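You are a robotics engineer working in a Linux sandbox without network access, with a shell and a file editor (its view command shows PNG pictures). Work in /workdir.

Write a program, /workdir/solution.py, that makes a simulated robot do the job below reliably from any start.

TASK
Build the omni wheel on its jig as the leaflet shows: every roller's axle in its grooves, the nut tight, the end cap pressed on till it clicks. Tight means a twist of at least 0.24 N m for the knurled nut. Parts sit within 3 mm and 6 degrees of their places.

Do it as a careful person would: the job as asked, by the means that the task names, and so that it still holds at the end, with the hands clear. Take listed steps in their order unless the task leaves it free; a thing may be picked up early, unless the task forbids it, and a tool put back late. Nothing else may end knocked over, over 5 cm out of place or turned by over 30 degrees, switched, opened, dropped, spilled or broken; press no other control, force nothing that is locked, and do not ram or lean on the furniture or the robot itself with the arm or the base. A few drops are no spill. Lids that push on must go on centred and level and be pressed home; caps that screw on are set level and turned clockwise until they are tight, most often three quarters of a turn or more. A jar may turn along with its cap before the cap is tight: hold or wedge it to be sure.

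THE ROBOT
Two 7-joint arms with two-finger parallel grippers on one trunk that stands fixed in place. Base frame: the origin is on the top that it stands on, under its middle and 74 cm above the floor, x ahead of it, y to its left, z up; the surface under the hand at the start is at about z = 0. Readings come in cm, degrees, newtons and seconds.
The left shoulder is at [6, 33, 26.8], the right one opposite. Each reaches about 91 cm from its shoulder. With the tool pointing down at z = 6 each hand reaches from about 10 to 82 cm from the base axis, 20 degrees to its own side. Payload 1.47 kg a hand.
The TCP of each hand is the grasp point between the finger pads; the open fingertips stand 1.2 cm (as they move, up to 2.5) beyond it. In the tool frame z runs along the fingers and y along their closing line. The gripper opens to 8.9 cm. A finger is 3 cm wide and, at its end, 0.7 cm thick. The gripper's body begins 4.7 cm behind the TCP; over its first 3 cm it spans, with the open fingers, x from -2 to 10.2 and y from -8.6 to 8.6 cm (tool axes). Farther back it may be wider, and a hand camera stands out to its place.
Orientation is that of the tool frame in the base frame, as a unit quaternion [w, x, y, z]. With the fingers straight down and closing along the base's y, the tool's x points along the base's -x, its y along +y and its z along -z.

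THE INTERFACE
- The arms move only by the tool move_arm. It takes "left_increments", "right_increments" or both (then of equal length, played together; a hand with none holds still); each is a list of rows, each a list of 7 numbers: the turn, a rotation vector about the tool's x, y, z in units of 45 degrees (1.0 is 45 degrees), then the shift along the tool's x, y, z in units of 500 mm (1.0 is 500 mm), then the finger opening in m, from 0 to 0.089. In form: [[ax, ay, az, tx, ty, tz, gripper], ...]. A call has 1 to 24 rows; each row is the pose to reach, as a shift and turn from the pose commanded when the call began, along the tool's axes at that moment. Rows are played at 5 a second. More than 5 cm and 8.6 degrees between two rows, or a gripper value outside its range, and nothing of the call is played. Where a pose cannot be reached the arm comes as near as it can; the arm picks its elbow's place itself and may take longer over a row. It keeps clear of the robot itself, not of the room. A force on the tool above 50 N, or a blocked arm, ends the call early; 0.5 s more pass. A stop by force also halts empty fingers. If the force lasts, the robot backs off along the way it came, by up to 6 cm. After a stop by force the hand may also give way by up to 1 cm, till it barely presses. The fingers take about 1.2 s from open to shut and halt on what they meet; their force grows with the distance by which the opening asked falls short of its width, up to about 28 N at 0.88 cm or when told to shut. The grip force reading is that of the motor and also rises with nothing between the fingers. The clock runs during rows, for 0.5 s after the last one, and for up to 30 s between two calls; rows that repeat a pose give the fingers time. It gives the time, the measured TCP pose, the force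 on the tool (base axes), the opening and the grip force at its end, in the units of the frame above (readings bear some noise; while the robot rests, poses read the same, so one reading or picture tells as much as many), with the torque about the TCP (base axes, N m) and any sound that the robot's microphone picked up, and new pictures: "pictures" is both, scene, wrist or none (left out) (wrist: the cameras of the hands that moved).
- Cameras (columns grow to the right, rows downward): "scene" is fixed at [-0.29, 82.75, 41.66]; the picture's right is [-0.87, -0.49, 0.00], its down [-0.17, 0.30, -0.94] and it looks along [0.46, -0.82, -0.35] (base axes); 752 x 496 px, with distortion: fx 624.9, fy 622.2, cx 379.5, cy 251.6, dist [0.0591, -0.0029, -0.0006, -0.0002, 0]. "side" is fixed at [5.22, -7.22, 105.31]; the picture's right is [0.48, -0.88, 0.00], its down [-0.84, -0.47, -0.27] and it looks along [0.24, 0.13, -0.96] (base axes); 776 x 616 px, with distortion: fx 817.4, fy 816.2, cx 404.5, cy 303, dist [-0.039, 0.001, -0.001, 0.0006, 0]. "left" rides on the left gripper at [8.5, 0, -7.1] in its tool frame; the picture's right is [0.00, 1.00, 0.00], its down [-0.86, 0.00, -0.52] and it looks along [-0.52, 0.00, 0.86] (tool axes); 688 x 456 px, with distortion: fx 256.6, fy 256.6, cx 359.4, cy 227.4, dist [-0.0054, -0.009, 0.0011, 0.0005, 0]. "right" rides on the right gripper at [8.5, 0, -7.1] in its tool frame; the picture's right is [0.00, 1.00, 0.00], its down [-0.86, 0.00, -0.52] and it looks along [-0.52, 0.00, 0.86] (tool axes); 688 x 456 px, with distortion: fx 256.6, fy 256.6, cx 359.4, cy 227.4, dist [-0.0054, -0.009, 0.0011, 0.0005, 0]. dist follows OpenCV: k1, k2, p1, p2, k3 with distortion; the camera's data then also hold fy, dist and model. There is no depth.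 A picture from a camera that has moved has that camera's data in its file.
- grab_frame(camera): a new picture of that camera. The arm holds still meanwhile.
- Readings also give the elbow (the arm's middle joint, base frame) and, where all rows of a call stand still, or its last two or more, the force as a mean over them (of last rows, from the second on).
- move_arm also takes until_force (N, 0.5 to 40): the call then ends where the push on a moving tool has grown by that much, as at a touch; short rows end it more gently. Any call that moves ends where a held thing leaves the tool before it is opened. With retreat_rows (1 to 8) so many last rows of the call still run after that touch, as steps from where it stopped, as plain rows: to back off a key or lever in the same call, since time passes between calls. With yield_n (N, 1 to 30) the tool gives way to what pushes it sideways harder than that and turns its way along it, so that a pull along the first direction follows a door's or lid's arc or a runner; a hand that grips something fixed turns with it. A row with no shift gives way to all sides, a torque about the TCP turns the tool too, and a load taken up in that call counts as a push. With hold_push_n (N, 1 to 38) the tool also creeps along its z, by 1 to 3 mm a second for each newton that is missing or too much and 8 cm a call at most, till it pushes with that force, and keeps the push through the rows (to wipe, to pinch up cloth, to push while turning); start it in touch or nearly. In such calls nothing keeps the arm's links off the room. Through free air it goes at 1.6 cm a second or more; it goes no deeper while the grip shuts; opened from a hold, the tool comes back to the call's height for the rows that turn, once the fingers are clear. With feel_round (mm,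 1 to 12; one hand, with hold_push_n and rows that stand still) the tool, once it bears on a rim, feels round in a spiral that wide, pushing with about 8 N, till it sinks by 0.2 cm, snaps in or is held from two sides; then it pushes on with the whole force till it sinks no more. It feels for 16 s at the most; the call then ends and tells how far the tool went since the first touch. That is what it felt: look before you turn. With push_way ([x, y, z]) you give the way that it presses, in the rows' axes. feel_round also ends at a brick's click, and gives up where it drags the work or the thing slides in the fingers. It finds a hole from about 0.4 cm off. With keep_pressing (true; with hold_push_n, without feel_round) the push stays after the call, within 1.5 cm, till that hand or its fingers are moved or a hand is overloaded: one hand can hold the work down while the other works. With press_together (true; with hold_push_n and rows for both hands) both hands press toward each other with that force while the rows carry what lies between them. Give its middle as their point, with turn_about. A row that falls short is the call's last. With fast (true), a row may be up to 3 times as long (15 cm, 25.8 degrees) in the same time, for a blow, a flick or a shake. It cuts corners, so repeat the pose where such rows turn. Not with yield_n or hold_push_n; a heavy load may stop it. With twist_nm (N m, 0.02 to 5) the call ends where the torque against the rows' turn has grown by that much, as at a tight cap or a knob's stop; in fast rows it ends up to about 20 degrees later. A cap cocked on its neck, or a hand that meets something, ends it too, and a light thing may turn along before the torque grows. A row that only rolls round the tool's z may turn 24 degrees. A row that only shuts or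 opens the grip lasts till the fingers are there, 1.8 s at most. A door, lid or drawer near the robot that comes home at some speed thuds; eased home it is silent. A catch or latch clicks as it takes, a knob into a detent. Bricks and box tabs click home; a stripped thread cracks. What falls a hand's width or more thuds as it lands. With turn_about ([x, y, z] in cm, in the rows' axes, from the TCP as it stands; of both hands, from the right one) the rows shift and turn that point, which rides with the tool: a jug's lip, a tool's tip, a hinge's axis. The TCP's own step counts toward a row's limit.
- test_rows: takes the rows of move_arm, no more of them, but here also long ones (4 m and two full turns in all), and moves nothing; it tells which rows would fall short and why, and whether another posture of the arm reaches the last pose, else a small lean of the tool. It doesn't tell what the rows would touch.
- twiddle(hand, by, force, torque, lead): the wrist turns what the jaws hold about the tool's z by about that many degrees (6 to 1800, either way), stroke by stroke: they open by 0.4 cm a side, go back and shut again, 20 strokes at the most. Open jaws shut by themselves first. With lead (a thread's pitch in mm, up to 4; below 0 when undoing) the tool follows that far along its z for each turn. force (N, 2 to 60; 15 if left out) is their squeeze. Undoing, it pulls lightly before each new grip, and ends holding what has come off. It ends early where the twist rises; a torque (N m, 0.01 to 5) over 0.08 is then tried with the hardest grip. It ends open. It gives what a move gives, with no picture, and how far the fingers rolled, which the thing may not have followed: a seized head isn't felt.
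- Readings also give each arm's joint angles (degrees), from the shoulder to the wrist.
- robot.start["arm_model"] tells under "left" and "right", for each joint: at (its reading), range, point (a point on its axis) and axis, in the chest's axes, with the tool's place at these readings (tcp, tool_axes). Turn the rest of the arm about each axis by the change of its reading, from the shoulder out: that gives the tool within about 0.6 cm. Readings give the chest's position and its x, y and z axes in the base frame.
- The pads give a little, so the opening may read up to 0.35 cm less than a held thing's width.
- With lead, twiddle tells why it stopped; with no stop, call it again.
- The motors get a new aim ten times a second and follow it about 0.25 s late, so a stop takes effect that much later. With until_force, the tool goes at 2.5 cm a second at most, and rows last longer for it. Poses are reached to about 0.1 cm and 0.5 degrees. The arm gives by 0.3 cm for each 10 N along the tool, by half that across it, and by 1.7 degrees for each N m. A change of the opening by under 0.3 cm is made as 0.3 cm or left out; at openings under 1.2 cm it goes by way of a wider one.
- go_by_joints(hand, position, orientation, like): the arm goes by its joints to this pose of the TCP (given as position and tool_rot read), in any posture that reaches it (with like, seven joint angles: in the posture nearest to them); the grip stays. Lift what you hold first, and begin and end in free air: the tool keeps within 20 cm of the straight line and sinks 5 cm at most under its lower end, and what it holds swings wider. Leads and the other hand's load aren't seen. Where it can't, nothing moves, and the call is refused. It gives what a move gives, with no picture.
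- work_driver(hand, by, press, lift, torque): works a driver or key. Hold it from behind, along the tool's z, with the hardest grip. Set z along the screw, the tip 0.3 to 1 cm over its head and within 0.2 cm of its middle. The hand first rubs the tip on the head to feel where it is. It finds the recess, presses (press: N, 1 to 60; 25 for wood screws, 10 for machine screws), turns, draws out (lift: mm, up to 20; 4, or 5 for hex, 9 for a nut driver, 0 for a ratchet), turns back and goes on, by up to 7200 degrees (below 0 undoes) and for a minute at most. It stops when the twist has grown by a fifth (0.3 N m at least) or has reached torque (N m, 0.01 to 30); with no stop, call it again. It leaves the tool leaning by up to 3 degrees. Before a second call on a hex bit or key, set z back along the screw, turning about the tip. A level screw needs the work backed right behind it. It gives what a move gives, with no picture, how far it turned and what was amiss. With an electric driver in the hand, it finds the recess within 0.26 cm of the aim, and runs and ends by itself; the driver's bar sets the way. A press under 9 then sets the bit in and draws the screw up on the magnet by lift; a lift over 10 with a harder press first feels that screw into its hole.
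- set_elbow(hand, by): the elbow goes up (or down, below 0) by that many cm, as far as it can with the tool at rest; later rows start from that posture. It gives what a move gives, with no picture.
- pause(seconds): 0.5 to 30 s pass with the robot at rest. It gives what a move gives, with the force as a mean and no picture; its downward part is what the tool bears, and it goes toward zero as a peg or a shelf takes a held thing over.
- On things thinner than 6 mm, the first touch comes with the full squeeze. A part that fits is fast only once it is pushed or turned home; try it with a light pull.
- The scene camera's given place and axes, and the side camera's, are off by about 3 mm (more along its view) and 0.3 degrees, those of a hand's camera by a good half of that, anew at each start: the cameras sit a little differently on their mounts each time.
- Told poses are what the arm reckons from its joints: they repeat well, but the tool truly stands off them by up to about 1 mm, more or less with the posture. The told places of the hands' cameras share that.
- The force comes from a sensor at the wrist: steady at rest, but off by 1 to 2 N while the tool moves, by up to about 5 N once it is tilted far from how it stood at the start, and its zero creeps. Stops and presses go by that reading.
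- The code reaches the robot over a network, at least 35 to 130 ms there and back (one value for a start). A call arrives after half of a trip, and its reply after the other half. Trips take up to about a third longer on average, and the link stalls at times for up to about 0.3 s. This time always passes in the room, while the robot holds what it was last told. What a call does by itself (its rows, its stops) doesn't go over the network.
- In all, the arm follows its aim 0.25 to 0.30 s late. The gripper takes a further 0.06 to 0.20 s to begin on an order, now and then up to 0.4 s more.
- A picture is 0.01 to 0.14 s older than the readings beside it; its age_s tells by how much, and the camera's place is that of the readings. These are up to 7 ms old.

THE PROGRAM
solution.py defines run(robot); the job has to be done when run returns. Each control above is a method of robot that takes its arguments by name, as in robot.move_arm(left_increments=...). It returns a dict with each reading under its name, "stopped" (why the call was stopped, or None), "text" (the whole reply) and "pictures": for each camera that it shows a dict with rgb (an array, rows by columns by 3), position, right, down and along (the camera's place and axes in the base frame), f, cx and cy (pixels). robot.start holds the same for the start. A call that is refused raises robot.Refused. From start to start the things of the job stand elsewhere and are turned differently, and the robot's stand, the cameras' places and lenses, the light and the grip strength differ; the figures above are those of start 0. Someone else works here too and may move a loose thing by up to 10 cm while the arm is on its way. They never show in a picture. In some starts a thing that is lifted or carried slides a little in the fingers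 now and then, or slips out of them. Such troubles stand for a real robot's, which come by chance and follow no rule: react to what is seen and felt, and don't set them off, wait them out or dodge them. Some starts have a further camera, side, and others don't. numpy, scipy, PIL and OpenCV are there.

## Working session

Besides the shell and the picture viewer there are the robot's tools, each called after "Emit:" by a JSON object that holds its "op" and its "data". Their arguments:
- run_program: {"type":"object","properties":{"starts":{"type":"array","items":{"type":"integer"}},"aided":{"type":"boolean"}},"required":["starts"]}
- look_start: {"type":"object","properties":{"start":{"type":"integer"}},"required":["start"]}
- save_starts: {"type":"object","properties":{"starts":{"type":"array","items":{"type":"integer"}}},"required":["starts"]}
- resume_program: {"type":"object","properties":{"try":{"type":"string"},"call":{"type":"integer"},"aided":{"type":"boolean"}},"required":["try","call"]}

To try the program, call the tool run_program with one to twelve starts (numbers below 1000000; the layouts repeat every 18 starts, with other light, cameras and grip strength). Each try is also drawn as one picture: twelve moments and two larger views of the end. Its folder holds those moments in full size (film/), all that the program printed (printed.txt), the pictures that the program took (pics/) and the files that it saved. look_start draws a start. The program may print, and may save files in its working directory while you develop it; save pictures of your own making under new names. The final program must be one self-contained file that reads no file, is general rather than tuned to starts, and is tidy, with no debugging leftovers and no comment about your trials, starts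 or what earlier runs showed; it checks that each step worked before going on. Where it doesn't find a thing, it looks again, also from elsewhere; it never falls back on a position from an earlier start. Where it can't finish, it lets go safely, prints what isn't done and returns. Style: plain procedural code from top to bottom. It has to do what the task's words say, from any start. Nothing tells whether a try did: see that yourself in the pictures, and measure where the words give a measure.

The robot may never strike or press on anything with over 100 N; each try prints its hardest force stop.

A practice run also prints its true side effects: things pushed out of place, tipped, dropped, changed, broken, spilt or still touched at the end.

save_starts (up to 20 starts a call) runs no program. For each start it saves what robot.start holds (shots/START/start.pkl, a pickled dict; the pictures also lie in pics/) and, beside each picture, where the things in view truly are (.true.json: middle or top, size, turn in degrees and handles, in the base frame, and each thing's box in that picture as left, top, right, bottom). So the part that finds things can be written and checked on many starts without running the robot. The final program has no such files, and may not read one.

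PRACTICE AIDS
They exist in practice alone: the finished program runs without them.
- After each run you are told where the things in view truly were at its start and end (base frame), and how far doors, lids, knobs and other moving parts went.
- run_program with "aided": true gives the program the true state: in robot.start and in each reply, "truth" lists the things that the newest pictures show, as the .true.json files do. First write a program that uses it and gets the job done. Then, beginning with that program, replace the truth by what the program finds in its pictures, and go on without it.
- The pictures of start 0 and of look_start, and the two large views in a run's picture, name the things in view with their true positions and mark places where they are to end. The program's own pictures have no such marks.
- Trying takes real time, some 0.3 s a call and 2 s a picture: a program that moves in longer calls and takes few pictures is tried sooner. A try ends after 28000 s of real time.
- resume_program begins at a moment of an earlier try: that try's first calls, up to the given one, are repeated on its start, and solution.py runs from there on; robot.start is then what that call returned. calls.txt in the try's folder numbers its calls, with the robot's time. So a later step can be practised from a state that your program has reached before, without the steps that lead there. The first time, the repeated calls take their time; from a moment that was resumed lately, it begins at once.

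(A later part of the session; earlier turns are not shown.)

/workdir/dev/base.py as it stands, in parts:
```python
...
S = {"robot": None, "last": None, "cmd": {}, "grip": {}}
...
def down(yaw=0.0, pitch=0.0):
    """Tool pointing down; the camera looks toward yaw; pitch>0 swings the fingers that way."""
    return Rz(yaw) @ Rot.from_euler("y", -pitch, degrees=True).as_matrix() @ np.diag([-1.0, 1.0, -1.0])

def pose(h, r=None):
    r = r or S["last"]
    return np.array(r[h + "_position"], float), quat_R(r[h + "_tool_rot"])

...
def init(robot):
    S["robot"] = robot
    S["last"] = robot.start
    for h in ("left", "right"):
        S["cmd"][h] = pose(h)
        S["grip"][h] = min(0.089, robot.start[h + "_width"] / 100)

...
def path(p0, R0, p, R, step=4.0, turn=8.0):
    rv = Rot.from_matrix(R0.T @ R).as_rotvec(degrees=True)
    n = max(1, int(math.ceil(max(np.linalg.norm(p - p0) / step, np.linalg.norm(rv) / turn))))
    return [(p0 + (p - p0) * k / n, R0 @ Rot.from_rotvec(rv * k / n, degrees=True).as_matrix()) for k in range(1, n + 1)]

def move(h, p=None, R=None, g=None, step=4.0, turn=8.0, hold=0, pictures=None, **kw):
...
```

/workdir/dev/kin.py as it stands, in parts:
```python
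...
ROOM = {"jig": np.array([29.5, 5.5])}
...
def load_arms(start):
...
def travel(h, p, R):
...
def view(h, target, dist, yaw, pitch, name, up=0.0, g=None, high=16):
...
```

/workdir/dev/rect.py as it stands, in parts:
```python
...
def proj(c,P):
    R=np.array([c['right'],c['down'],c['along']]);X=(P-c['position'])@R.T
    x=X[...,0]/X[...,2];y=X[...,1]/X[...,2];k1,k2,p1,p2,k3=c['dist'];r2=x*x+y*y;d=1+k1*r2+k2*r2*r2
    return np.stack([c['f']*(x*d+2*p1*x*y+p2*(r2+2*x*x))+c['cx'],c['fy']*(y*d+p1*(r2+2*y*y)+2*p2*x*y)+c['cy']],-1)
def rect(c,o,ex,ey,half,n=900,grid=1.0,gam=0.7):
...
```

View /workdir/pics/a.png

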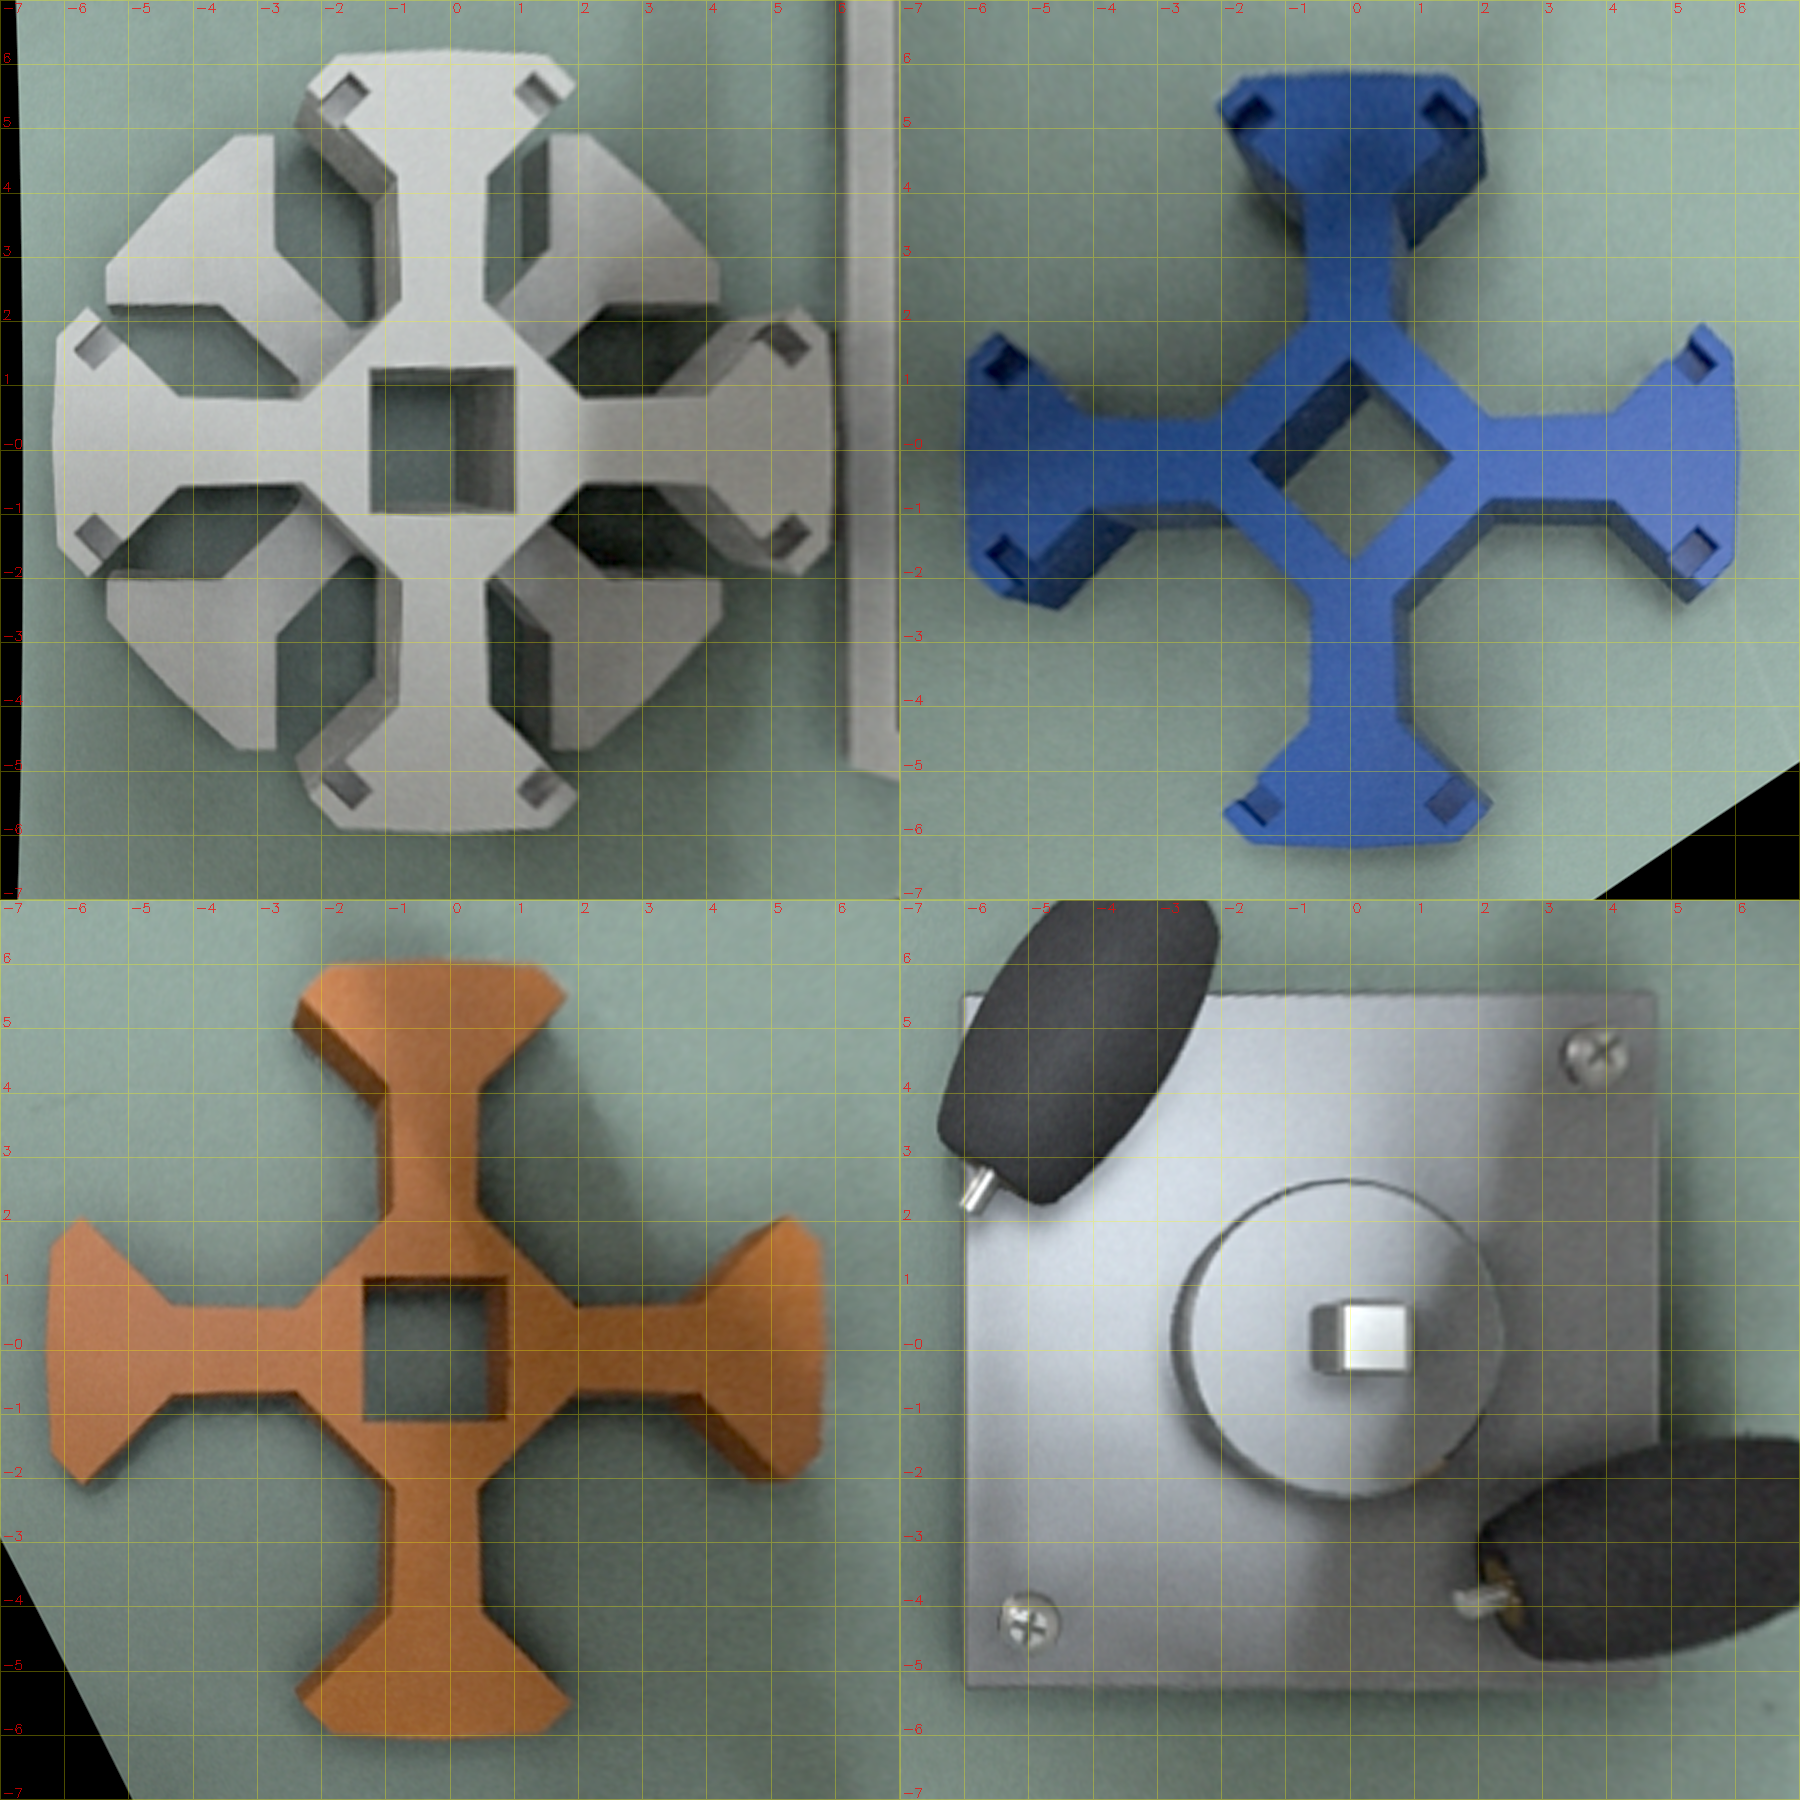

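```bash
cd /workdir; cat > dev/meas.py <<'EOF'
import pickle,numpy as np,cv2,os,math
from scipy.spatial.transform import Rotation as Rot
from scipy.optimize import least_squares
np.set_printoptions(precision=3,suppress=True,linewidth=170)
def Rz(d): return Rot.from_euler('z',d,degrees=True).as_matrix()
def seg(a,b,n):
    a,b=np.array(a,float),np.array(b,float);t=(np.arange(n)+1)/(n+1)
    return a+t[:,None]*(b-a),np.tile((b-a)/np.linalg.norm(b-a),(n,1))
CNT={}
class M:
    def __init__(s,name): s.P=[];s.T=[];s.L=[];s.k=0;s.name=name;s.sil=[]
    def line(s,a,b):
        key=(s.name,s.k);s.k+=1
        n=CNT.setdefault(key,max(1,int(np.linalg.norm(np.subtract(a,b))/0.15)))
        p,t=seg(a,b,n);s.P.append(p);s.T.append(t)
    def loop(s,poly,z):
        for a,b in zip(poly,np.roll(poly,-1,0)): s.line([*a,z],[*b,z])
    def posts(s,poly,z0,z1):
        for a in poly: s.line([*a,z0],[*a,z1])
    def circle(s,r,z,n=64):
        a=np.arange(n)*2*np.pi/n;s.P.append(np.c_[r*np.cos(a),r*np.sin(a),0*a+z]);s.T.append(np.c_[-np.sin(a),np.cos(a),0*a])
    def layer(s,poly,z0,z1,hole=None): s.L.append((poly,z0,z1,hole))
    def cyl(s,r,z0,z1,hole=None,r1=None,bottom=True):
        s.circle(r1 or r,z1)
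        if bottom: s.circle(r,z0)
        s.layer(circ(min(r,r1 or r)),z0,z1,None if hole is None else circ(hole))
        if hole: s.circle(hole,z1,32)
        for t in np.linspace(.15,.85,6): s.sil.append((r+((r1 or r)-r)*t,z0+(z1-z0)*t,((r1 or r)-r)/(z1-z0)))
def circ(r,n=48): a=np.arange(n)*2*np.pi/n;return r*np.c_[np.cos(a),np.sin(a)]
def sq(h): return np.array([[h,h],[-h,h],[-h,-h],[h,-h]])
def star(D,groove,yaw):
    h=[(D['u0'],D['v0']),(D['u1'],D['v1'])]
    if groove: h+=[(D['g0'],D['v1']),(D['g0'],D['gv']),(D['g1'],D['gv']),(D['g1'],D['v1'])]
    h+=[(D['u2'],D['v1']),(D['u2b'],D['v2'])]
    h=np.array(h);tip=np.array([[D['R'],D['R']]])/2**.5
    one=np.vstack([h,tip,h[::-1,::-1]])
    return np.vstack([one@Rz(yaw+90*k)[:2,:2].T for k in range(4)])
def build(name,D):
    m=M(name)
    if name in('inner','middle'):
        H=D[name+'_h'];z0=0 if name=='inner' else D['mid_z'];yaw=0 if name=='inner' else 45
        g=star(D,True,yaw);f=star(D,False,yaw);ho=sq(D['hole'])
        m.loop(g,H);m.loop(f,z0);m.loop(ho,H);m.loop(ho,0);m.posts(ho,0,H);m.posts(f,z0,H)
        m.layer(f,z0,H-D['gd'],ho);m.layer(g,H-D['gd'],H,ho)
        for k in range(4):
            for sg in(1,-1):
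                q=np.array([(D['g0'],sg*D['v1']),(D['g0'],sg*D['gv']),(D['g1'],sg*D['gv']),(D['g1'],sg*D['v1'])])@Rz(yaw+90*k)[:2,:2].T
                m.loop(q,H-D['gd'])
        if name=='middle':
            f=star(D,False,0);m.loop(f,D['low_h']);m.loop(f,0);m.layer(f,0,D['low_h'],ho)
    if name=='outer':
        f=star(D,False,45);ho=sq(D['hole']);H=D['outer_h']
        m.loop(f,H);m.loop(f,0);m.loop(ho,H);m.loop(ho,0);m.posts(f,0,H);m.layer(f,0,H,ho)
    if name=='jig':
        m.loop(sq(D['plate']),D['plate_h']);m.loop(sq(D['plate']),0);m.layer(sq(D['plate']),0,D['plate_h'])
        m.cyl(D['boss'],D['plate_h'],D['boss_h'])
        m.loop(sq(D['peg']),D['peg_h']);m.loop(sq(D['peg']),D['boss_h']);m.posts(sq(D['peg']),D['boss_h'],D['peg_h']);m.layer(sq(D['peg']),D['boss_h'],D['peg_h'])
    if name=='hub':
        m.cyl(D['flange'],0,D['flange_h']);q=sq(D['shaft'])
        m.loop(q,D['flange_h']);m.loop(q,D['shaft_h']);m.posts(q,D['flange_h'],D['shaft_h']);m.layer(q,D['flange_h'],D['shaft_h'])
        m.cyl(D['stud'],D['shaft_h'],D['stud_h'])
    if name=='washer':
        m.cyl(D['washer'],D['rest_h'],D['washer_h'],hole=D['washer_i'])
    if name=='nut':
        a=np.arange(24)*np.pi/12;r=np.where(np.arange(24)%2,D['nut_r'],D['nut_R']);q=np.c_[r*np.cos(a),r*np.sin(a)]
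        m.loop(q,D['nut_h']);m.loop(q,0);m.circle(D['nut_i'],D['nut_h'],32);m.circle(D['nut_i'],0,32);m.layer(q,0,D['nut_h'],circ(D['nut_i']))
    if name=='cap':
        m.cyl(D['cap'],0,D['cap_z']);m.cyl(D['cap'],D['cap_z'],D['cap_h'],r1=D['cap_t'],bottom=False)
    if name=='roller':
        L=D['rl'];rad=lambda z:D['rr']-(D['rr']-D['re'])*(z/L)**2
        for z in np.linspace(-L*.95,L*.95,30): m.sil.append((rad(z),z,-2*(D['rr']-D['re'])*z/L**2))
        for z in np.linspace(-L,L,13)[:-1]: m.layer(circ(min(rad(z),rad(z+L/6))-.03),z,z+L/6)
        for sg in(1,-1):
            m.circle(D['re'],sg*L);m.circle(D['pin'],sg*D['pl'],12);m.circle(D['bush'],sg*L,24)
            for z in np.linspace(L+.1,D['pl']-.1,4): m.sil.append((D['pin'],sg*z,0))
    m.P=np.vstack(m.P);m.T=np.vstack(m.T);m.sil=np.array(m.sil).reshape(-1,3)
    return m
def samples(m,C):
    P,T=[m.P],[m.T]
    if len(m.sil):
        r,z,dr=m.sil.T;rho=math.hypot(C[0],C[1]);ph=math.atan2(C[1],C[0])
        c=np.clip((r+dr*(C[2]-z))/rho,-1,1)
        for sg in(1,-1):
            a=ph+sg*np.arccos(c);p=np.c_[r*np.cos(a),r*np.sin(a),z];n=np.c_[np.cos(a),np.sin(a),-dr]
            t=np.cross(n,p-C);P.append(p);T.append(t/np.linalg.norm(t,axis=1)[:,None])
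    return np.vstack(P),np.vstack(T)
def visible(m,P,C):
    d=C-P;d/=np.linalg.norm(d,axis=1)[:,None];t=np.r_[np.arange(.06,1,.05),np.arange(1,12,.12)]
    Q=P[:,None]+t[:,None]*d[:,None];hit=np.zeros(Q.shape[:2],bool)
    ij=np.clip(np.round(Q[...,:2]*100+700).astype(int),0,1399)
    for poly,z0,z1,hole in m.L:
        k=np.zeros((1400,1400),np.uint8);cv2.fillPoly(k,[np.round(poly*100+700).astype(np.int32)],1)
        if hole is not None: cv2.fillPoly(k,[np.round(hole*100+700).astype(np.int32)],0)
        k=cv2.erode(k,np.ones((3,3)))
        hit|=(k[ij[...,1],ij[...,0]]>0)&(Q[...,2]>z0)&(Q[...,2]<z1)
    return ~hit.any(1)
def camof(c,he):
    R=np.array([c['right'],c['down'],c['along']]);return Rot.from_rotvec(he[3:],degrees=True).as_matrix()@R,c['position']+R.T@he[:3]
def proj(c,R,t,P):
    X=(P-t)@R.T;x=X[...,0]/X[...,2];y=X[...,1]/X[...,2];k1,k2,p1,p2,k3=c['dist'];r2=x*x+y*y;d=1+k1*r2+k2*r2*r2
    return np.stack([c['f']*(x*d+2*p1*x*y+p2*(r2+2*x*x))+c['cx'],c['fy']*(y*d+p1*(r2+2*y*y)+2*p2*x*y)+c['cy']],-1)
def grads(c):
    im=cv2.GaussianBlur((c['rgb']/255.).astype(np.float32)**GAM,(0,0),.6)
    return cv2.Sobel(im,-1,1,0,ksize=3)/8,cv2.Sobel(im,-1,0,1,ksize=3)/8
GAM=1.0
def search(c,uv,n,L):
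    s=np.arange(-L,L+.01,.25);X=(uv[:,None]+s[:,None]*n[:,None]).astype(np.float32)
    gx,gy=[cv2.remap(g,X[...,0],X[...,1],cv2.INTER_CUBIC) for g in c['g']]
    e=np.linalg.norm(gx*n[:,None,:1]+gy*n[:,None,1:],axis=2);tg=np.linalg.norm(-gx*n[:,None,1:]+gy*n[:,None,:1],axis=2)
    pk=(e[:,1:-1]>e[:,:-2])&(e[:,1:-1]>=e[:,2:])&(e[:,1:-1]>.015)&(tg[:,1:-1]<.45*e[:,1:-1])
    sc=pk*np.sqrt(e[:,1:-1])*np.exp(-s[1:-1]**2/(L*L*.6));k=sc.argmax(1)+1;i=np.arange(len(k))
    a,b,cc=e[i,k-1],e[i,k],e[i,k+1]
    return s[k]+.25*.5*(a-cc)/np.minimum(a-2*b+cc,-1e-9),sc.max(1)>0
D=dict(u0=2.03,v0=1.08,u1=3.41,v1=2.46,g0=4.6,g1=5.07,gv=3.08,u2=5.36,u2b=5.36,v2=3.11,R=6.08,hole=1.12,gd=.4,inner_h=1.7,middle_h=2.9,mid_z=1.2,low_h=1.2,outer_h=.9,
 plate=5.45,plate_h=.8,boss=2.35,boss_h=2.6,peg=.5,peg_h=3.8,flange=2.35,flange_h=.5,shaft=1.05,shaft_h=5.8,stud=.5,stud_h=9.1,washer=1.9,rest_h=1.0,washer_h=1.4,washer_i=.6,
 nut_r=1.52,nut_R=1.7,nut_h=1.4,nut_i=.58,cap=1.1,cap_z=1.3,cap_h=1.6,cap_t=.7,rl=2.35,rr=1.38,re=.9,pin=.15,pl=3.0,bush=.45)
def posemat(name,p):
    R=Rz(p[3])
    if name=='roller': R=R@Rot.from_euler('x',90+p[4],degrees=True).as_matrix()
    return R,p[:3]
def run(objs,free,HE,Ls=(8,6,4,3,2,2,1.5,1.5,1.5),hefree=True):
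    """objs: list of [name, pose(x y z yaw tilt), free pose idx, [views]]"""
    hands=list(HE)
    for it,L in enumerate(Ls):
        obs=[]
        for o in objs:
            m=build(o[0],D);Ro,to=posemat(o[0],o[1])
            for c in o[3]:
                R,t=camof(c,HE[c['hand']]);C=Ro.T@(t-to);P,T=samples(m,C);v=visible(m,P,C)
                uv=proj(c,R,t,P@Ro.T+to);d=proj(c,R,t,(P+.01*T)@Ro.T+to)-uv;ln=np.linalg.norm(d,axis=1);n=np.c_[-d[:,1],d[:,0]]/ln[:,None]
                v&=(uv[:,0]>5)&(uv[:,0]<682)&(uv[:,1]>5)&(uv[:,1]<405)&(ln>.05)
                s,ok=search(c,uv,n,L);obs.append((o,c,v&ok,uv+s[:,None]*n,n,uv,v))
        fr=free if it>1 else []
        def unpack(x):
            k=0
            for f in fr: D[f]=x[k];k+=1
            for o in objs: o[1][o[2]]=x[k:k+len(o[2])];k+=len(o[2])
            if hefree:
                for h in hands: HE[h][:]=x[k:k+6];k+=6
        x0=np.r_[[D[f] for f in fr],np.concatenate([o[1][o[2]] for o in objs]),np.concatenate([HE[h] for h in hands]) if hefree else []]
        def res(x):
            unpack(x);ms={o[0]:build(o[0],D) for o in objs};out=[]
            for o,c,ok,tgt,n,_,_ in obs:
                Ro,to=posemat(o[0],o[1]);R,t=camof(c,HE[c['hand']]);P,_=samples(ms[o[0]],Ro.T@(t-to))
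                out.append(((proj(c,R,t,P[ok]@Ro.T+to)-tgt[ok])*n[ok]).sum(1))
            return np.r_[np.concatenate(out),(x-x0)*1.0]
        r=least_squares(res,x0,loss='cauchy',f_scale=max(.3,L/5),max_nfev=4);unpack(r.x)
    print('med res',np.median(abs(r.fun)),len(r.fun))
    print({f:round(float(D[f]),3) for f in free});print(HE)
    for o in objs: print(o[0],o[1])
    return obs
def draw(obs,cols=4,size=480):
    ims=[]
    for o,c,ok,tgt,n,uv,v in obs:
        lo,hi=uv[v].min(0),uv[v].max(0);mid=(lo+hi)/2;s=size/(max(hi-lo)+16);A=np.array([[s,0,size/2-s*mid[0]],[0,s,size/2-s*mid[1]]])
        im=cv2.warpAffine((255*(c['rgb'][...,::-1]/255.)**.7).astype(np.uint8),A,(size,size),flags=cv2.INTER_CUBIC)
        for p,k in zip(uv[v],ok[v]): cv2.circle(im,tuple(np.round((p*s+A[:,2])*8).astype(int)),8,(0,255,0) if k else (0,0,255),-1,16,3)
        ims.append(im)
    while len(ims)%cols: ims.append(ims[0]*0)
    cv2.imwrite('pics/a.png',np.vstack([np.hstack(ims[k:k+cols]) for k in range(0,len(ims),cols)]))
def V(d,name,idx):
    out=[]
    for i in idx:
        p=f'runs/{d}/{name}_{i}.pkl'
        if os.path.exists(p):
            k=pickle.load(open(p,'rb'));c=k['pic'];c['hand']=k['hand'];c['g']=grads(c);c['last']=k['last'];out.append(c)
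    return out
EOF
cat > dev/m1.py <<'EOF'
exec(open('dev/meas.py').read())
d='004_start2'
objs=[['middle',np.array([40.5,-9.5,0,0,0.]),[0,1,3],V(d,'middle',range(7))],['inner',np.array([16,-11,0,-34,0.]),[0,1,3],V(d,'inner',range(1,6))],['outer',np.array([24.8,-33.1,0,-27,0.]),[0,1,3],V(d,'outer',range(3))]]
HE={'right':np.zeros(6)}
obs=run(objs,'u0 v0 u1 v1 g0 g1 gv u2 u2b v2 R hole gd inner_h middle_h mid_z low_h outer_h'.split(),HE)
draw(obs[1:7]+obs[8:10]+obs[-2:])
objs=[['jig',np.array([29.1,5.6,0,0,0.]),[0,1,3],V(d,'jig',range(6))]]
obs2=run(objs,'plate plate_h boss boss_h peg peg_h'.split(),HE,hefree=False)
draw(obs[1:7]+obs[8:10]+obs[-2:]+obs2)
EOF
time python3 dev/m1.py
python3 -c "
import cv2,numpy as np
ims=[]
for i in range(8):
  for h in ('left','right'):
    im=cv2.imread(f'shots/{i}/pics/000_{h}.png');g=im.max(2).astype(float)
    a=g[262:285,235:262]<45; b=g[262:285,462:490]<45
    print(i,h,[(round(np.argwhere(k)[:,1].mean(),1),np.argwhere(k)[:,0].min()) for k in (a,b) if k.any()],end=';')
  print()
"
```

```text
med res 0.18334702330894237 12358
{'u0': 1.992, 'v0': 1.098, 'u1': 3.393, 'v1': 2.42, 'g0': 4.607, 'g1': 5.074, 'gv': 3.057, 'u2': 5.381, 'u2b': 5.385, 'v2': 3.096, 'R': 6.081, 'hole': 1.14, 'gd': 0.389, 'inner_h': 1.639, 'middle_h': 2.927, 'mid_z': 1.279, 'low_h': 1.262, 'outer_h': 0.87}
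{'right': array([-0.104,  0.118,  0.063, -0.031, -0.042, -0.098])}
middle [40.501 -9.433  0.     0.091  0.   ]
inner [ 16.    -10.975   0.    -33.49    0.   ]
outer [ 24.759 -33.081   0.    -26.853   0.   ]
med res 0.31500160353567896 1746
{'plate': 5.309, 'plate_h': 1.017, 'boss': 2.19, 'boss_h': 2.774, 'peg': 0.452, 'peg_h': 4.213}
{'right': array([-0.104,  0.118,  0.063, -0.031, -0.042, -0.098])}
jig [28.992  5.539  0.    -0.052  0.   ]
0 left [(np.float64(9.5), np.int64(9)), (np.float64(16.0), np.int64(8))];0 right [(np.float64(10.7), np.int64(7)), (np.float64(15.9), np.int64(8))];
1 left [(np.float64(3.7), np.int64(12)), (np.float64(15.0), np.int64(10))];1 right [(np.float64(7.8), np.int64(5)), (np.float64(10.3), np.int64(5))];
2 left [(np.float64(12.0), np.int64(2)), (np.float64(13.2), np.int64(8))];2 right [(np.float64(9.7), np.int64(7)), (np.float64(17.2), np.int64(7))];
3 left [(np.float64(7.7), np.int64(0)), (np.float64(14.0), np.int64(6))];3 right [(np.float64(11.0), np.int64(8)), (np.float64(11.5), np.int64(8))];
4 left [(np.float64(5.6), np.int64(12)), (np.float64(12.1), np.int64(11))];4 right [(np.float64(8.6), np.int64(7)), (np.float64(16.3), np.int64(10))];
5 left [(np.float64(6.3), np.int64(0)), (np.float64(15.3), np.int64(6))];5 right [(np.float64(14.4), np.int64(7)), (np.float64(16.1), np.int64(8))];
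6 left [(np.float64(7.5), np.int64(11)), (np.float64(11.4), np.int64(12))];6 right [(np.float64(11.3), np.int64(6)), (np.float64(15.4), np.int64(6))];
7 left [(np.float64(8.4), np.int64(9)), (np.float64(18.0), np.int64(9))];7 right [(np.float64(10.4), np.int64(6)), (np.float64(13.9), np.int64(6))];
real	0m33.922s
user	0m30.736s
sys	0m0.596s
```

View /workdir/pics/a.png

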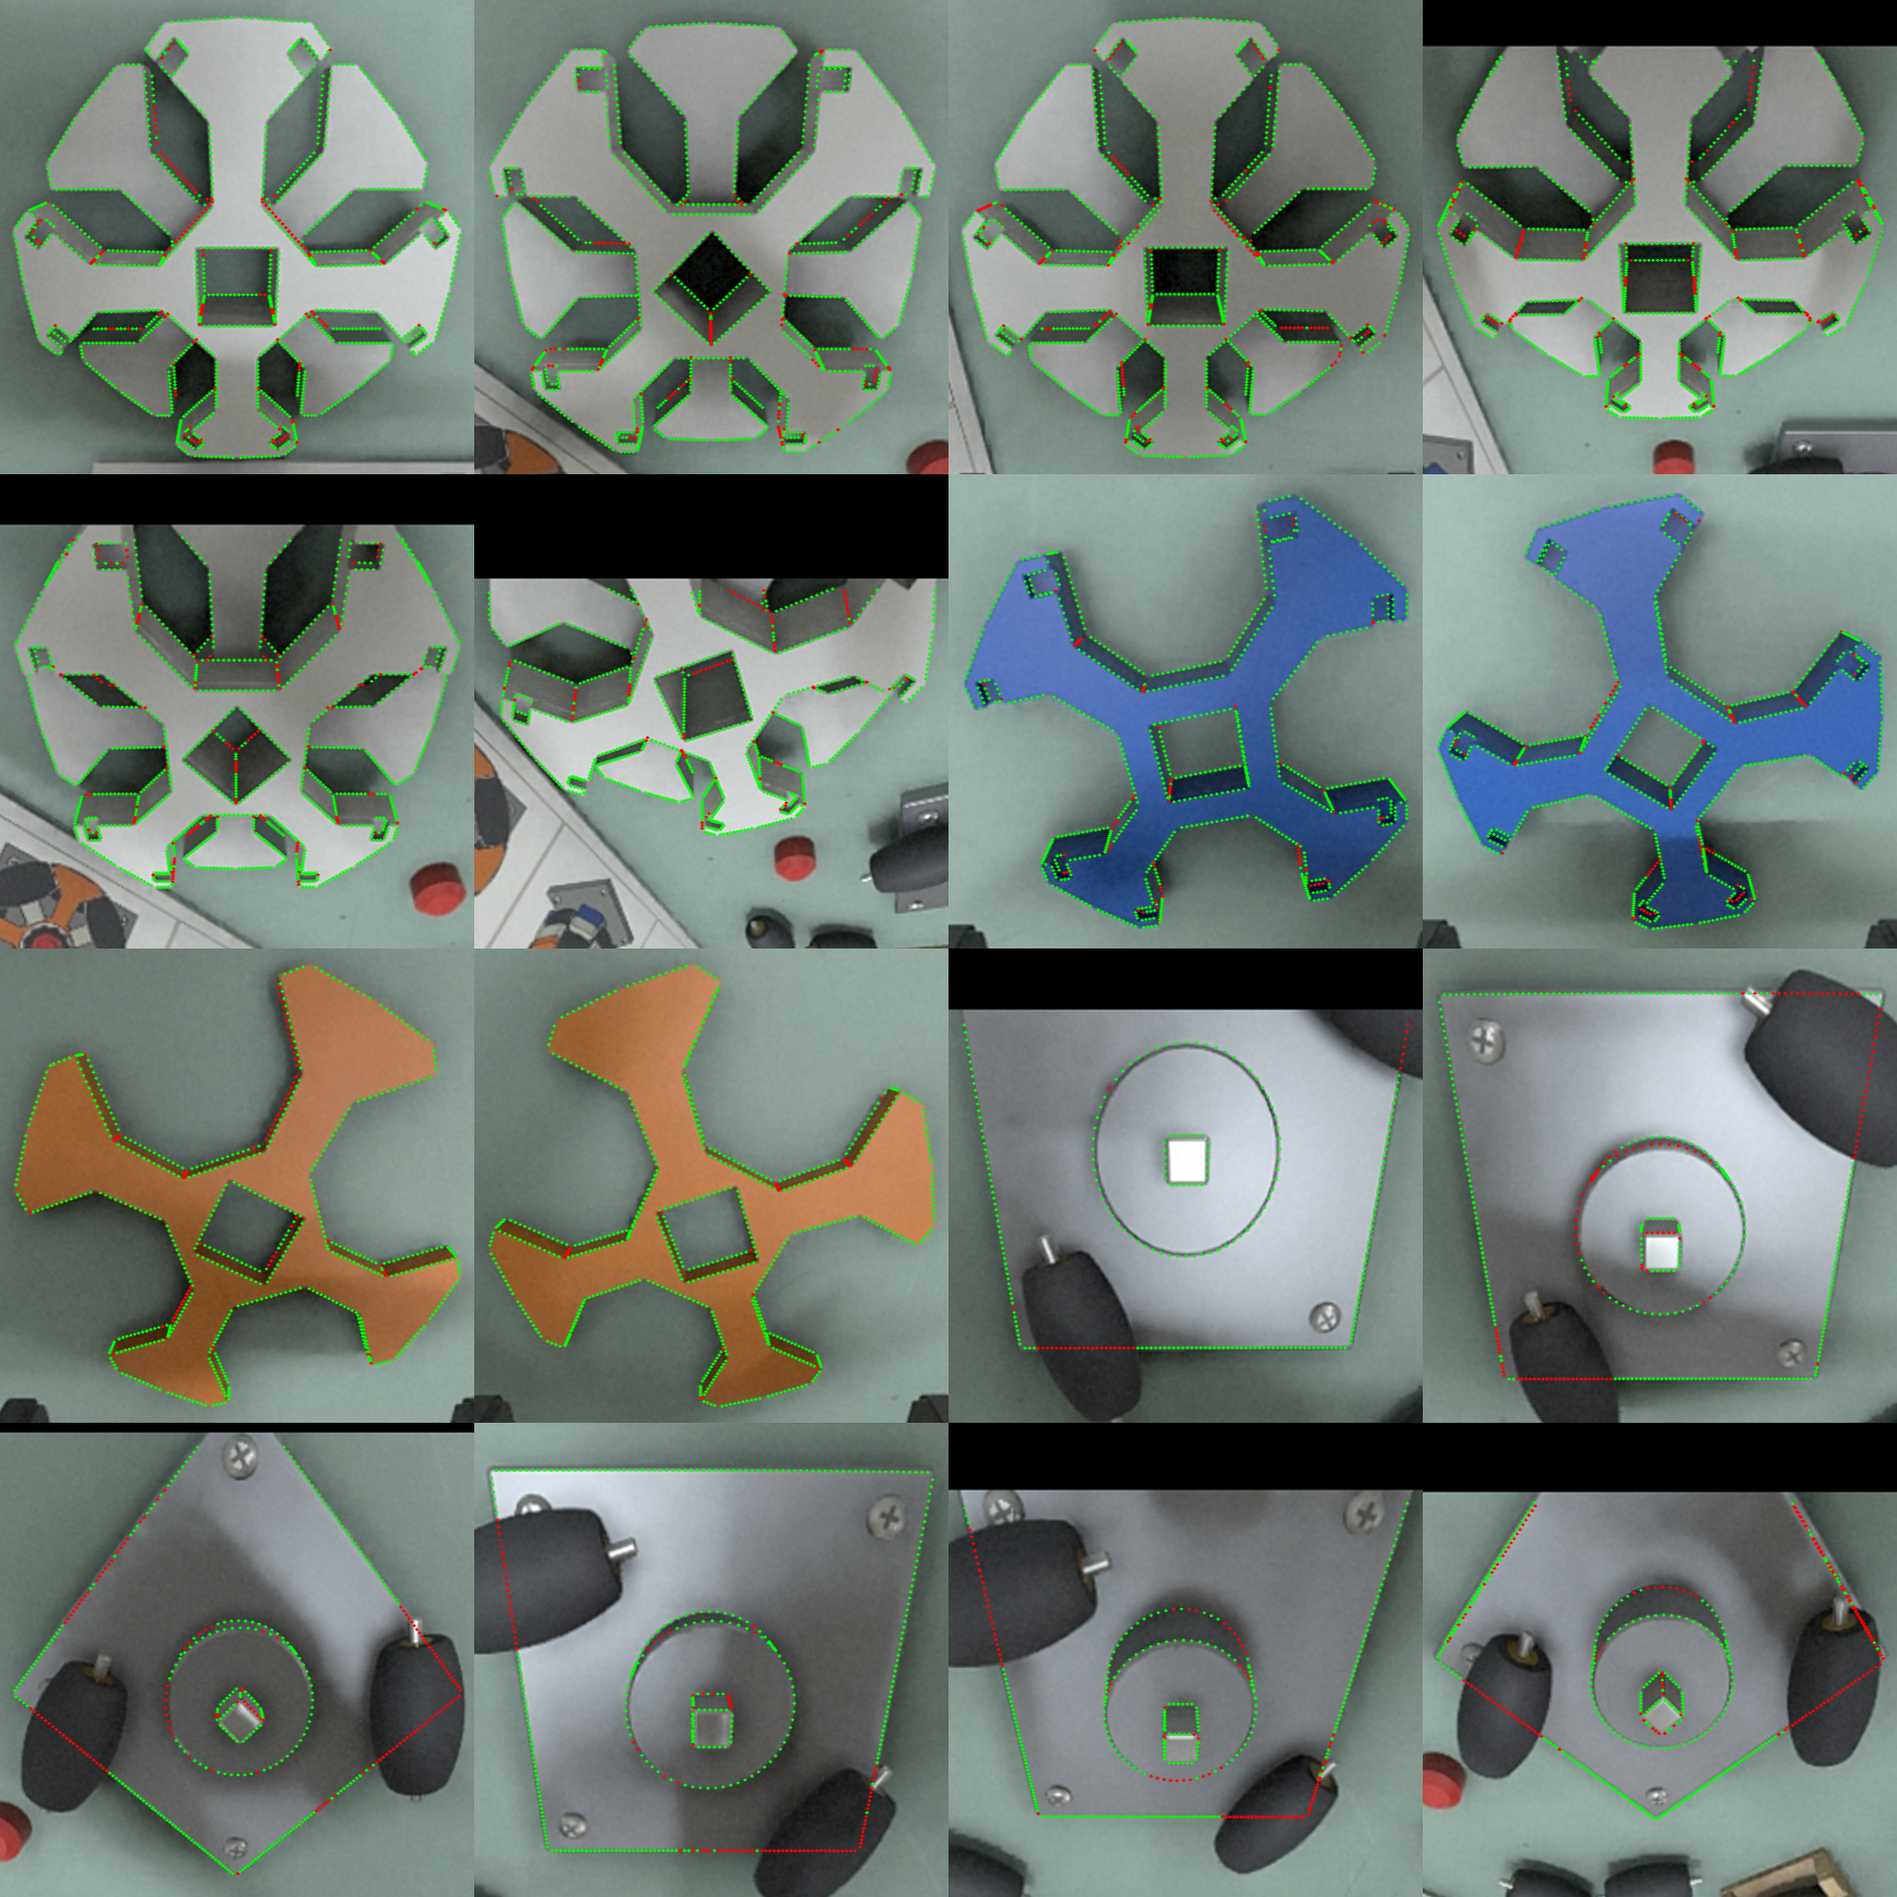

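```bash
cd /workdir; cat >> dev/meas.py <<'EOF'
D.update({'u0': 1.992, 'v0': 1.098, 'u1': 3.393, 'v1': 2.42, 'g0': 4.607, 'g1': 5.074, 'gv': 3.057, 'u2': 5.381, 'u2b': 5.385, 'v2': 3.096, 'R': 6.081, 'hole': 1.14, 'gd': 0.389, 'inner_h': 1.65, 'middle_h': 2.93, 'mid_z': 1.279, 'low_h': 1.27, 'outer_h': 0.88})
EOF
cat > dev/m2.py <<'EOF'
exec(open('dev/meas.py').read())
d='004_start2'
objs=[['nut',np.array([43,35.2,0,-97,0.]),[0,1,3],V(d,'nut',range(4))],['washer',np.array([42.6,22.9,0,0,0.]),[0,1],V(d,'washer',range(1,4))],['cap',np.array([39.7,2.6,0,0,0.]),[0,1],V(d,'cap',range(3))],
['roller',np.array([22,21.7,2.0,-87,0.]),[0,1,2,3],V(d,'roller',range(4))],['hub',np.array([12.4,20,0,-24,0.]),[0,1,3],V(d,'hub',range(5))]]
HE={'left':np.zeros(6)}
obs=run(objs,'flange flange_h shaft shaft_h stud stud_h washer washer_i nut_r nut_R nut_i cap cap_z cap_t rl rr re pin pl bush'.split(),HE,Ls=(8,8,6,6,4,3,2,2,1.5,1.5))
draw(obs,5,390)
EOF
time python3 dev/m2.py
cat > dev/e3.py <<'EOF'
def run(robot):
    init(robot); load_arms(robot.start)
    T = {t["name"]: np.array(t["centre"]) for t in robot.start["truth"]}
    ROOM["jig"] = np.array([29, 0.])
    def views(h, name, c, specs):
        for i, (d, yaw, pitch, up) in enumerate(specs):
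            view(h, c, d, yaw, pitch, "%s_%d" % (name, i), up=up, g=8.9)
    travel("right", [38, -25, 30], down(0))
    jig = np.array([*JIG, 2.0])
    views("left", "middle", T["middle spider"], [(17, -90, 0, 15), (17, -135, 0, 15), (17, 180, 0, 15), (17, 90, 0, 15), (17, -90, 25, 25)])
    views("left", "jig", jig, [(14, -90, 0, 20), (14, -135, 0, 10), (14, 180, 0, 10), (15, 90, 0, 10), (15, 45, 0, 10), (15, 0, 0, 10), (16, -90, 30, 25), (16, -135, 30, 25), (16, 180, 30, 25)])
    views("left", "hub", T["drive hub"], [(17, -90, 0, 20), (17, -135, 0, 15), (17, 180, 0, 15), (17, 135, 0, 15), (17, 90, 0, 15), (17, -90, 35, 35), (17, -135, 35, 35), (15, -60, 50, 40)])
    move("left", S["cmd"]["left"][0] + [0, 0, 12])
    travel("left", [35, 35, 35], down(0))
    for k, yaw in enumerate((-90, 90)):
        travel("right", [35, -14, 20], down(yaw))
        for j, g in enumerate((8.9, 5.0, 3.4, 2.8, 0)):
            move("right", g=g, hold=8)
            view("left", [35, -14, 25], 22, -90, 55, "grip_%d%d" % (k, j), up=12, g=8.9)
        travel("left", [35, 35, 35], down(0))
EOF
python3 - <<'EOF'
import sys;sys.path.insert(0,'dev')
import pickle,numpy as np,cv2
from rect import *
c=pickle.load(open('shots/13/start.pkl','rb'))['pictures']['side']
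cv2.imwrite('pics/b.png',rect(c,[29,0,.8],[1,0,0],[0,1,0],12,600,2))
EOF
```

```text
med res 0.2540411459090496 2582
{'flange': 2.299, 'flange_h': 0.609, 'shaft': 1.069, 'shaft_h': 5.99, 'stud': 0.54, 'stud_h': 8.958, 'washer': 1.895, 'washer_i': 0.641, 'nut_r': 1.593, 'nut_R': 1.791, 'nut_i': 0.645, 'cap': 1.092, 'cap_z': 1.158, 'cap_t': 0.697, 'rl': 2.358, 'rr': 1.432, 're': 0.89, 'pin': 0.137, 'pl': 2.985, 'bush': 0.521}
{'left': array([ 0.023, -0.085, -0.291,  0.447,  0.096,  0.033])}
nut [ 42.92   35.185   0.    -96.247   0.   ]
washer [42.583 22.807  0.     0.     0.   ]
cap [39.715  2.614  0.     0.     0.   ]
roller [ 22.012  21.635   1.898 -86.387   0.   ]
hub [ 12.328  19.914   0.    -25.484   0.   ]
real	0m10.483s
user	0m11.117s
sys	0m0.334s
```

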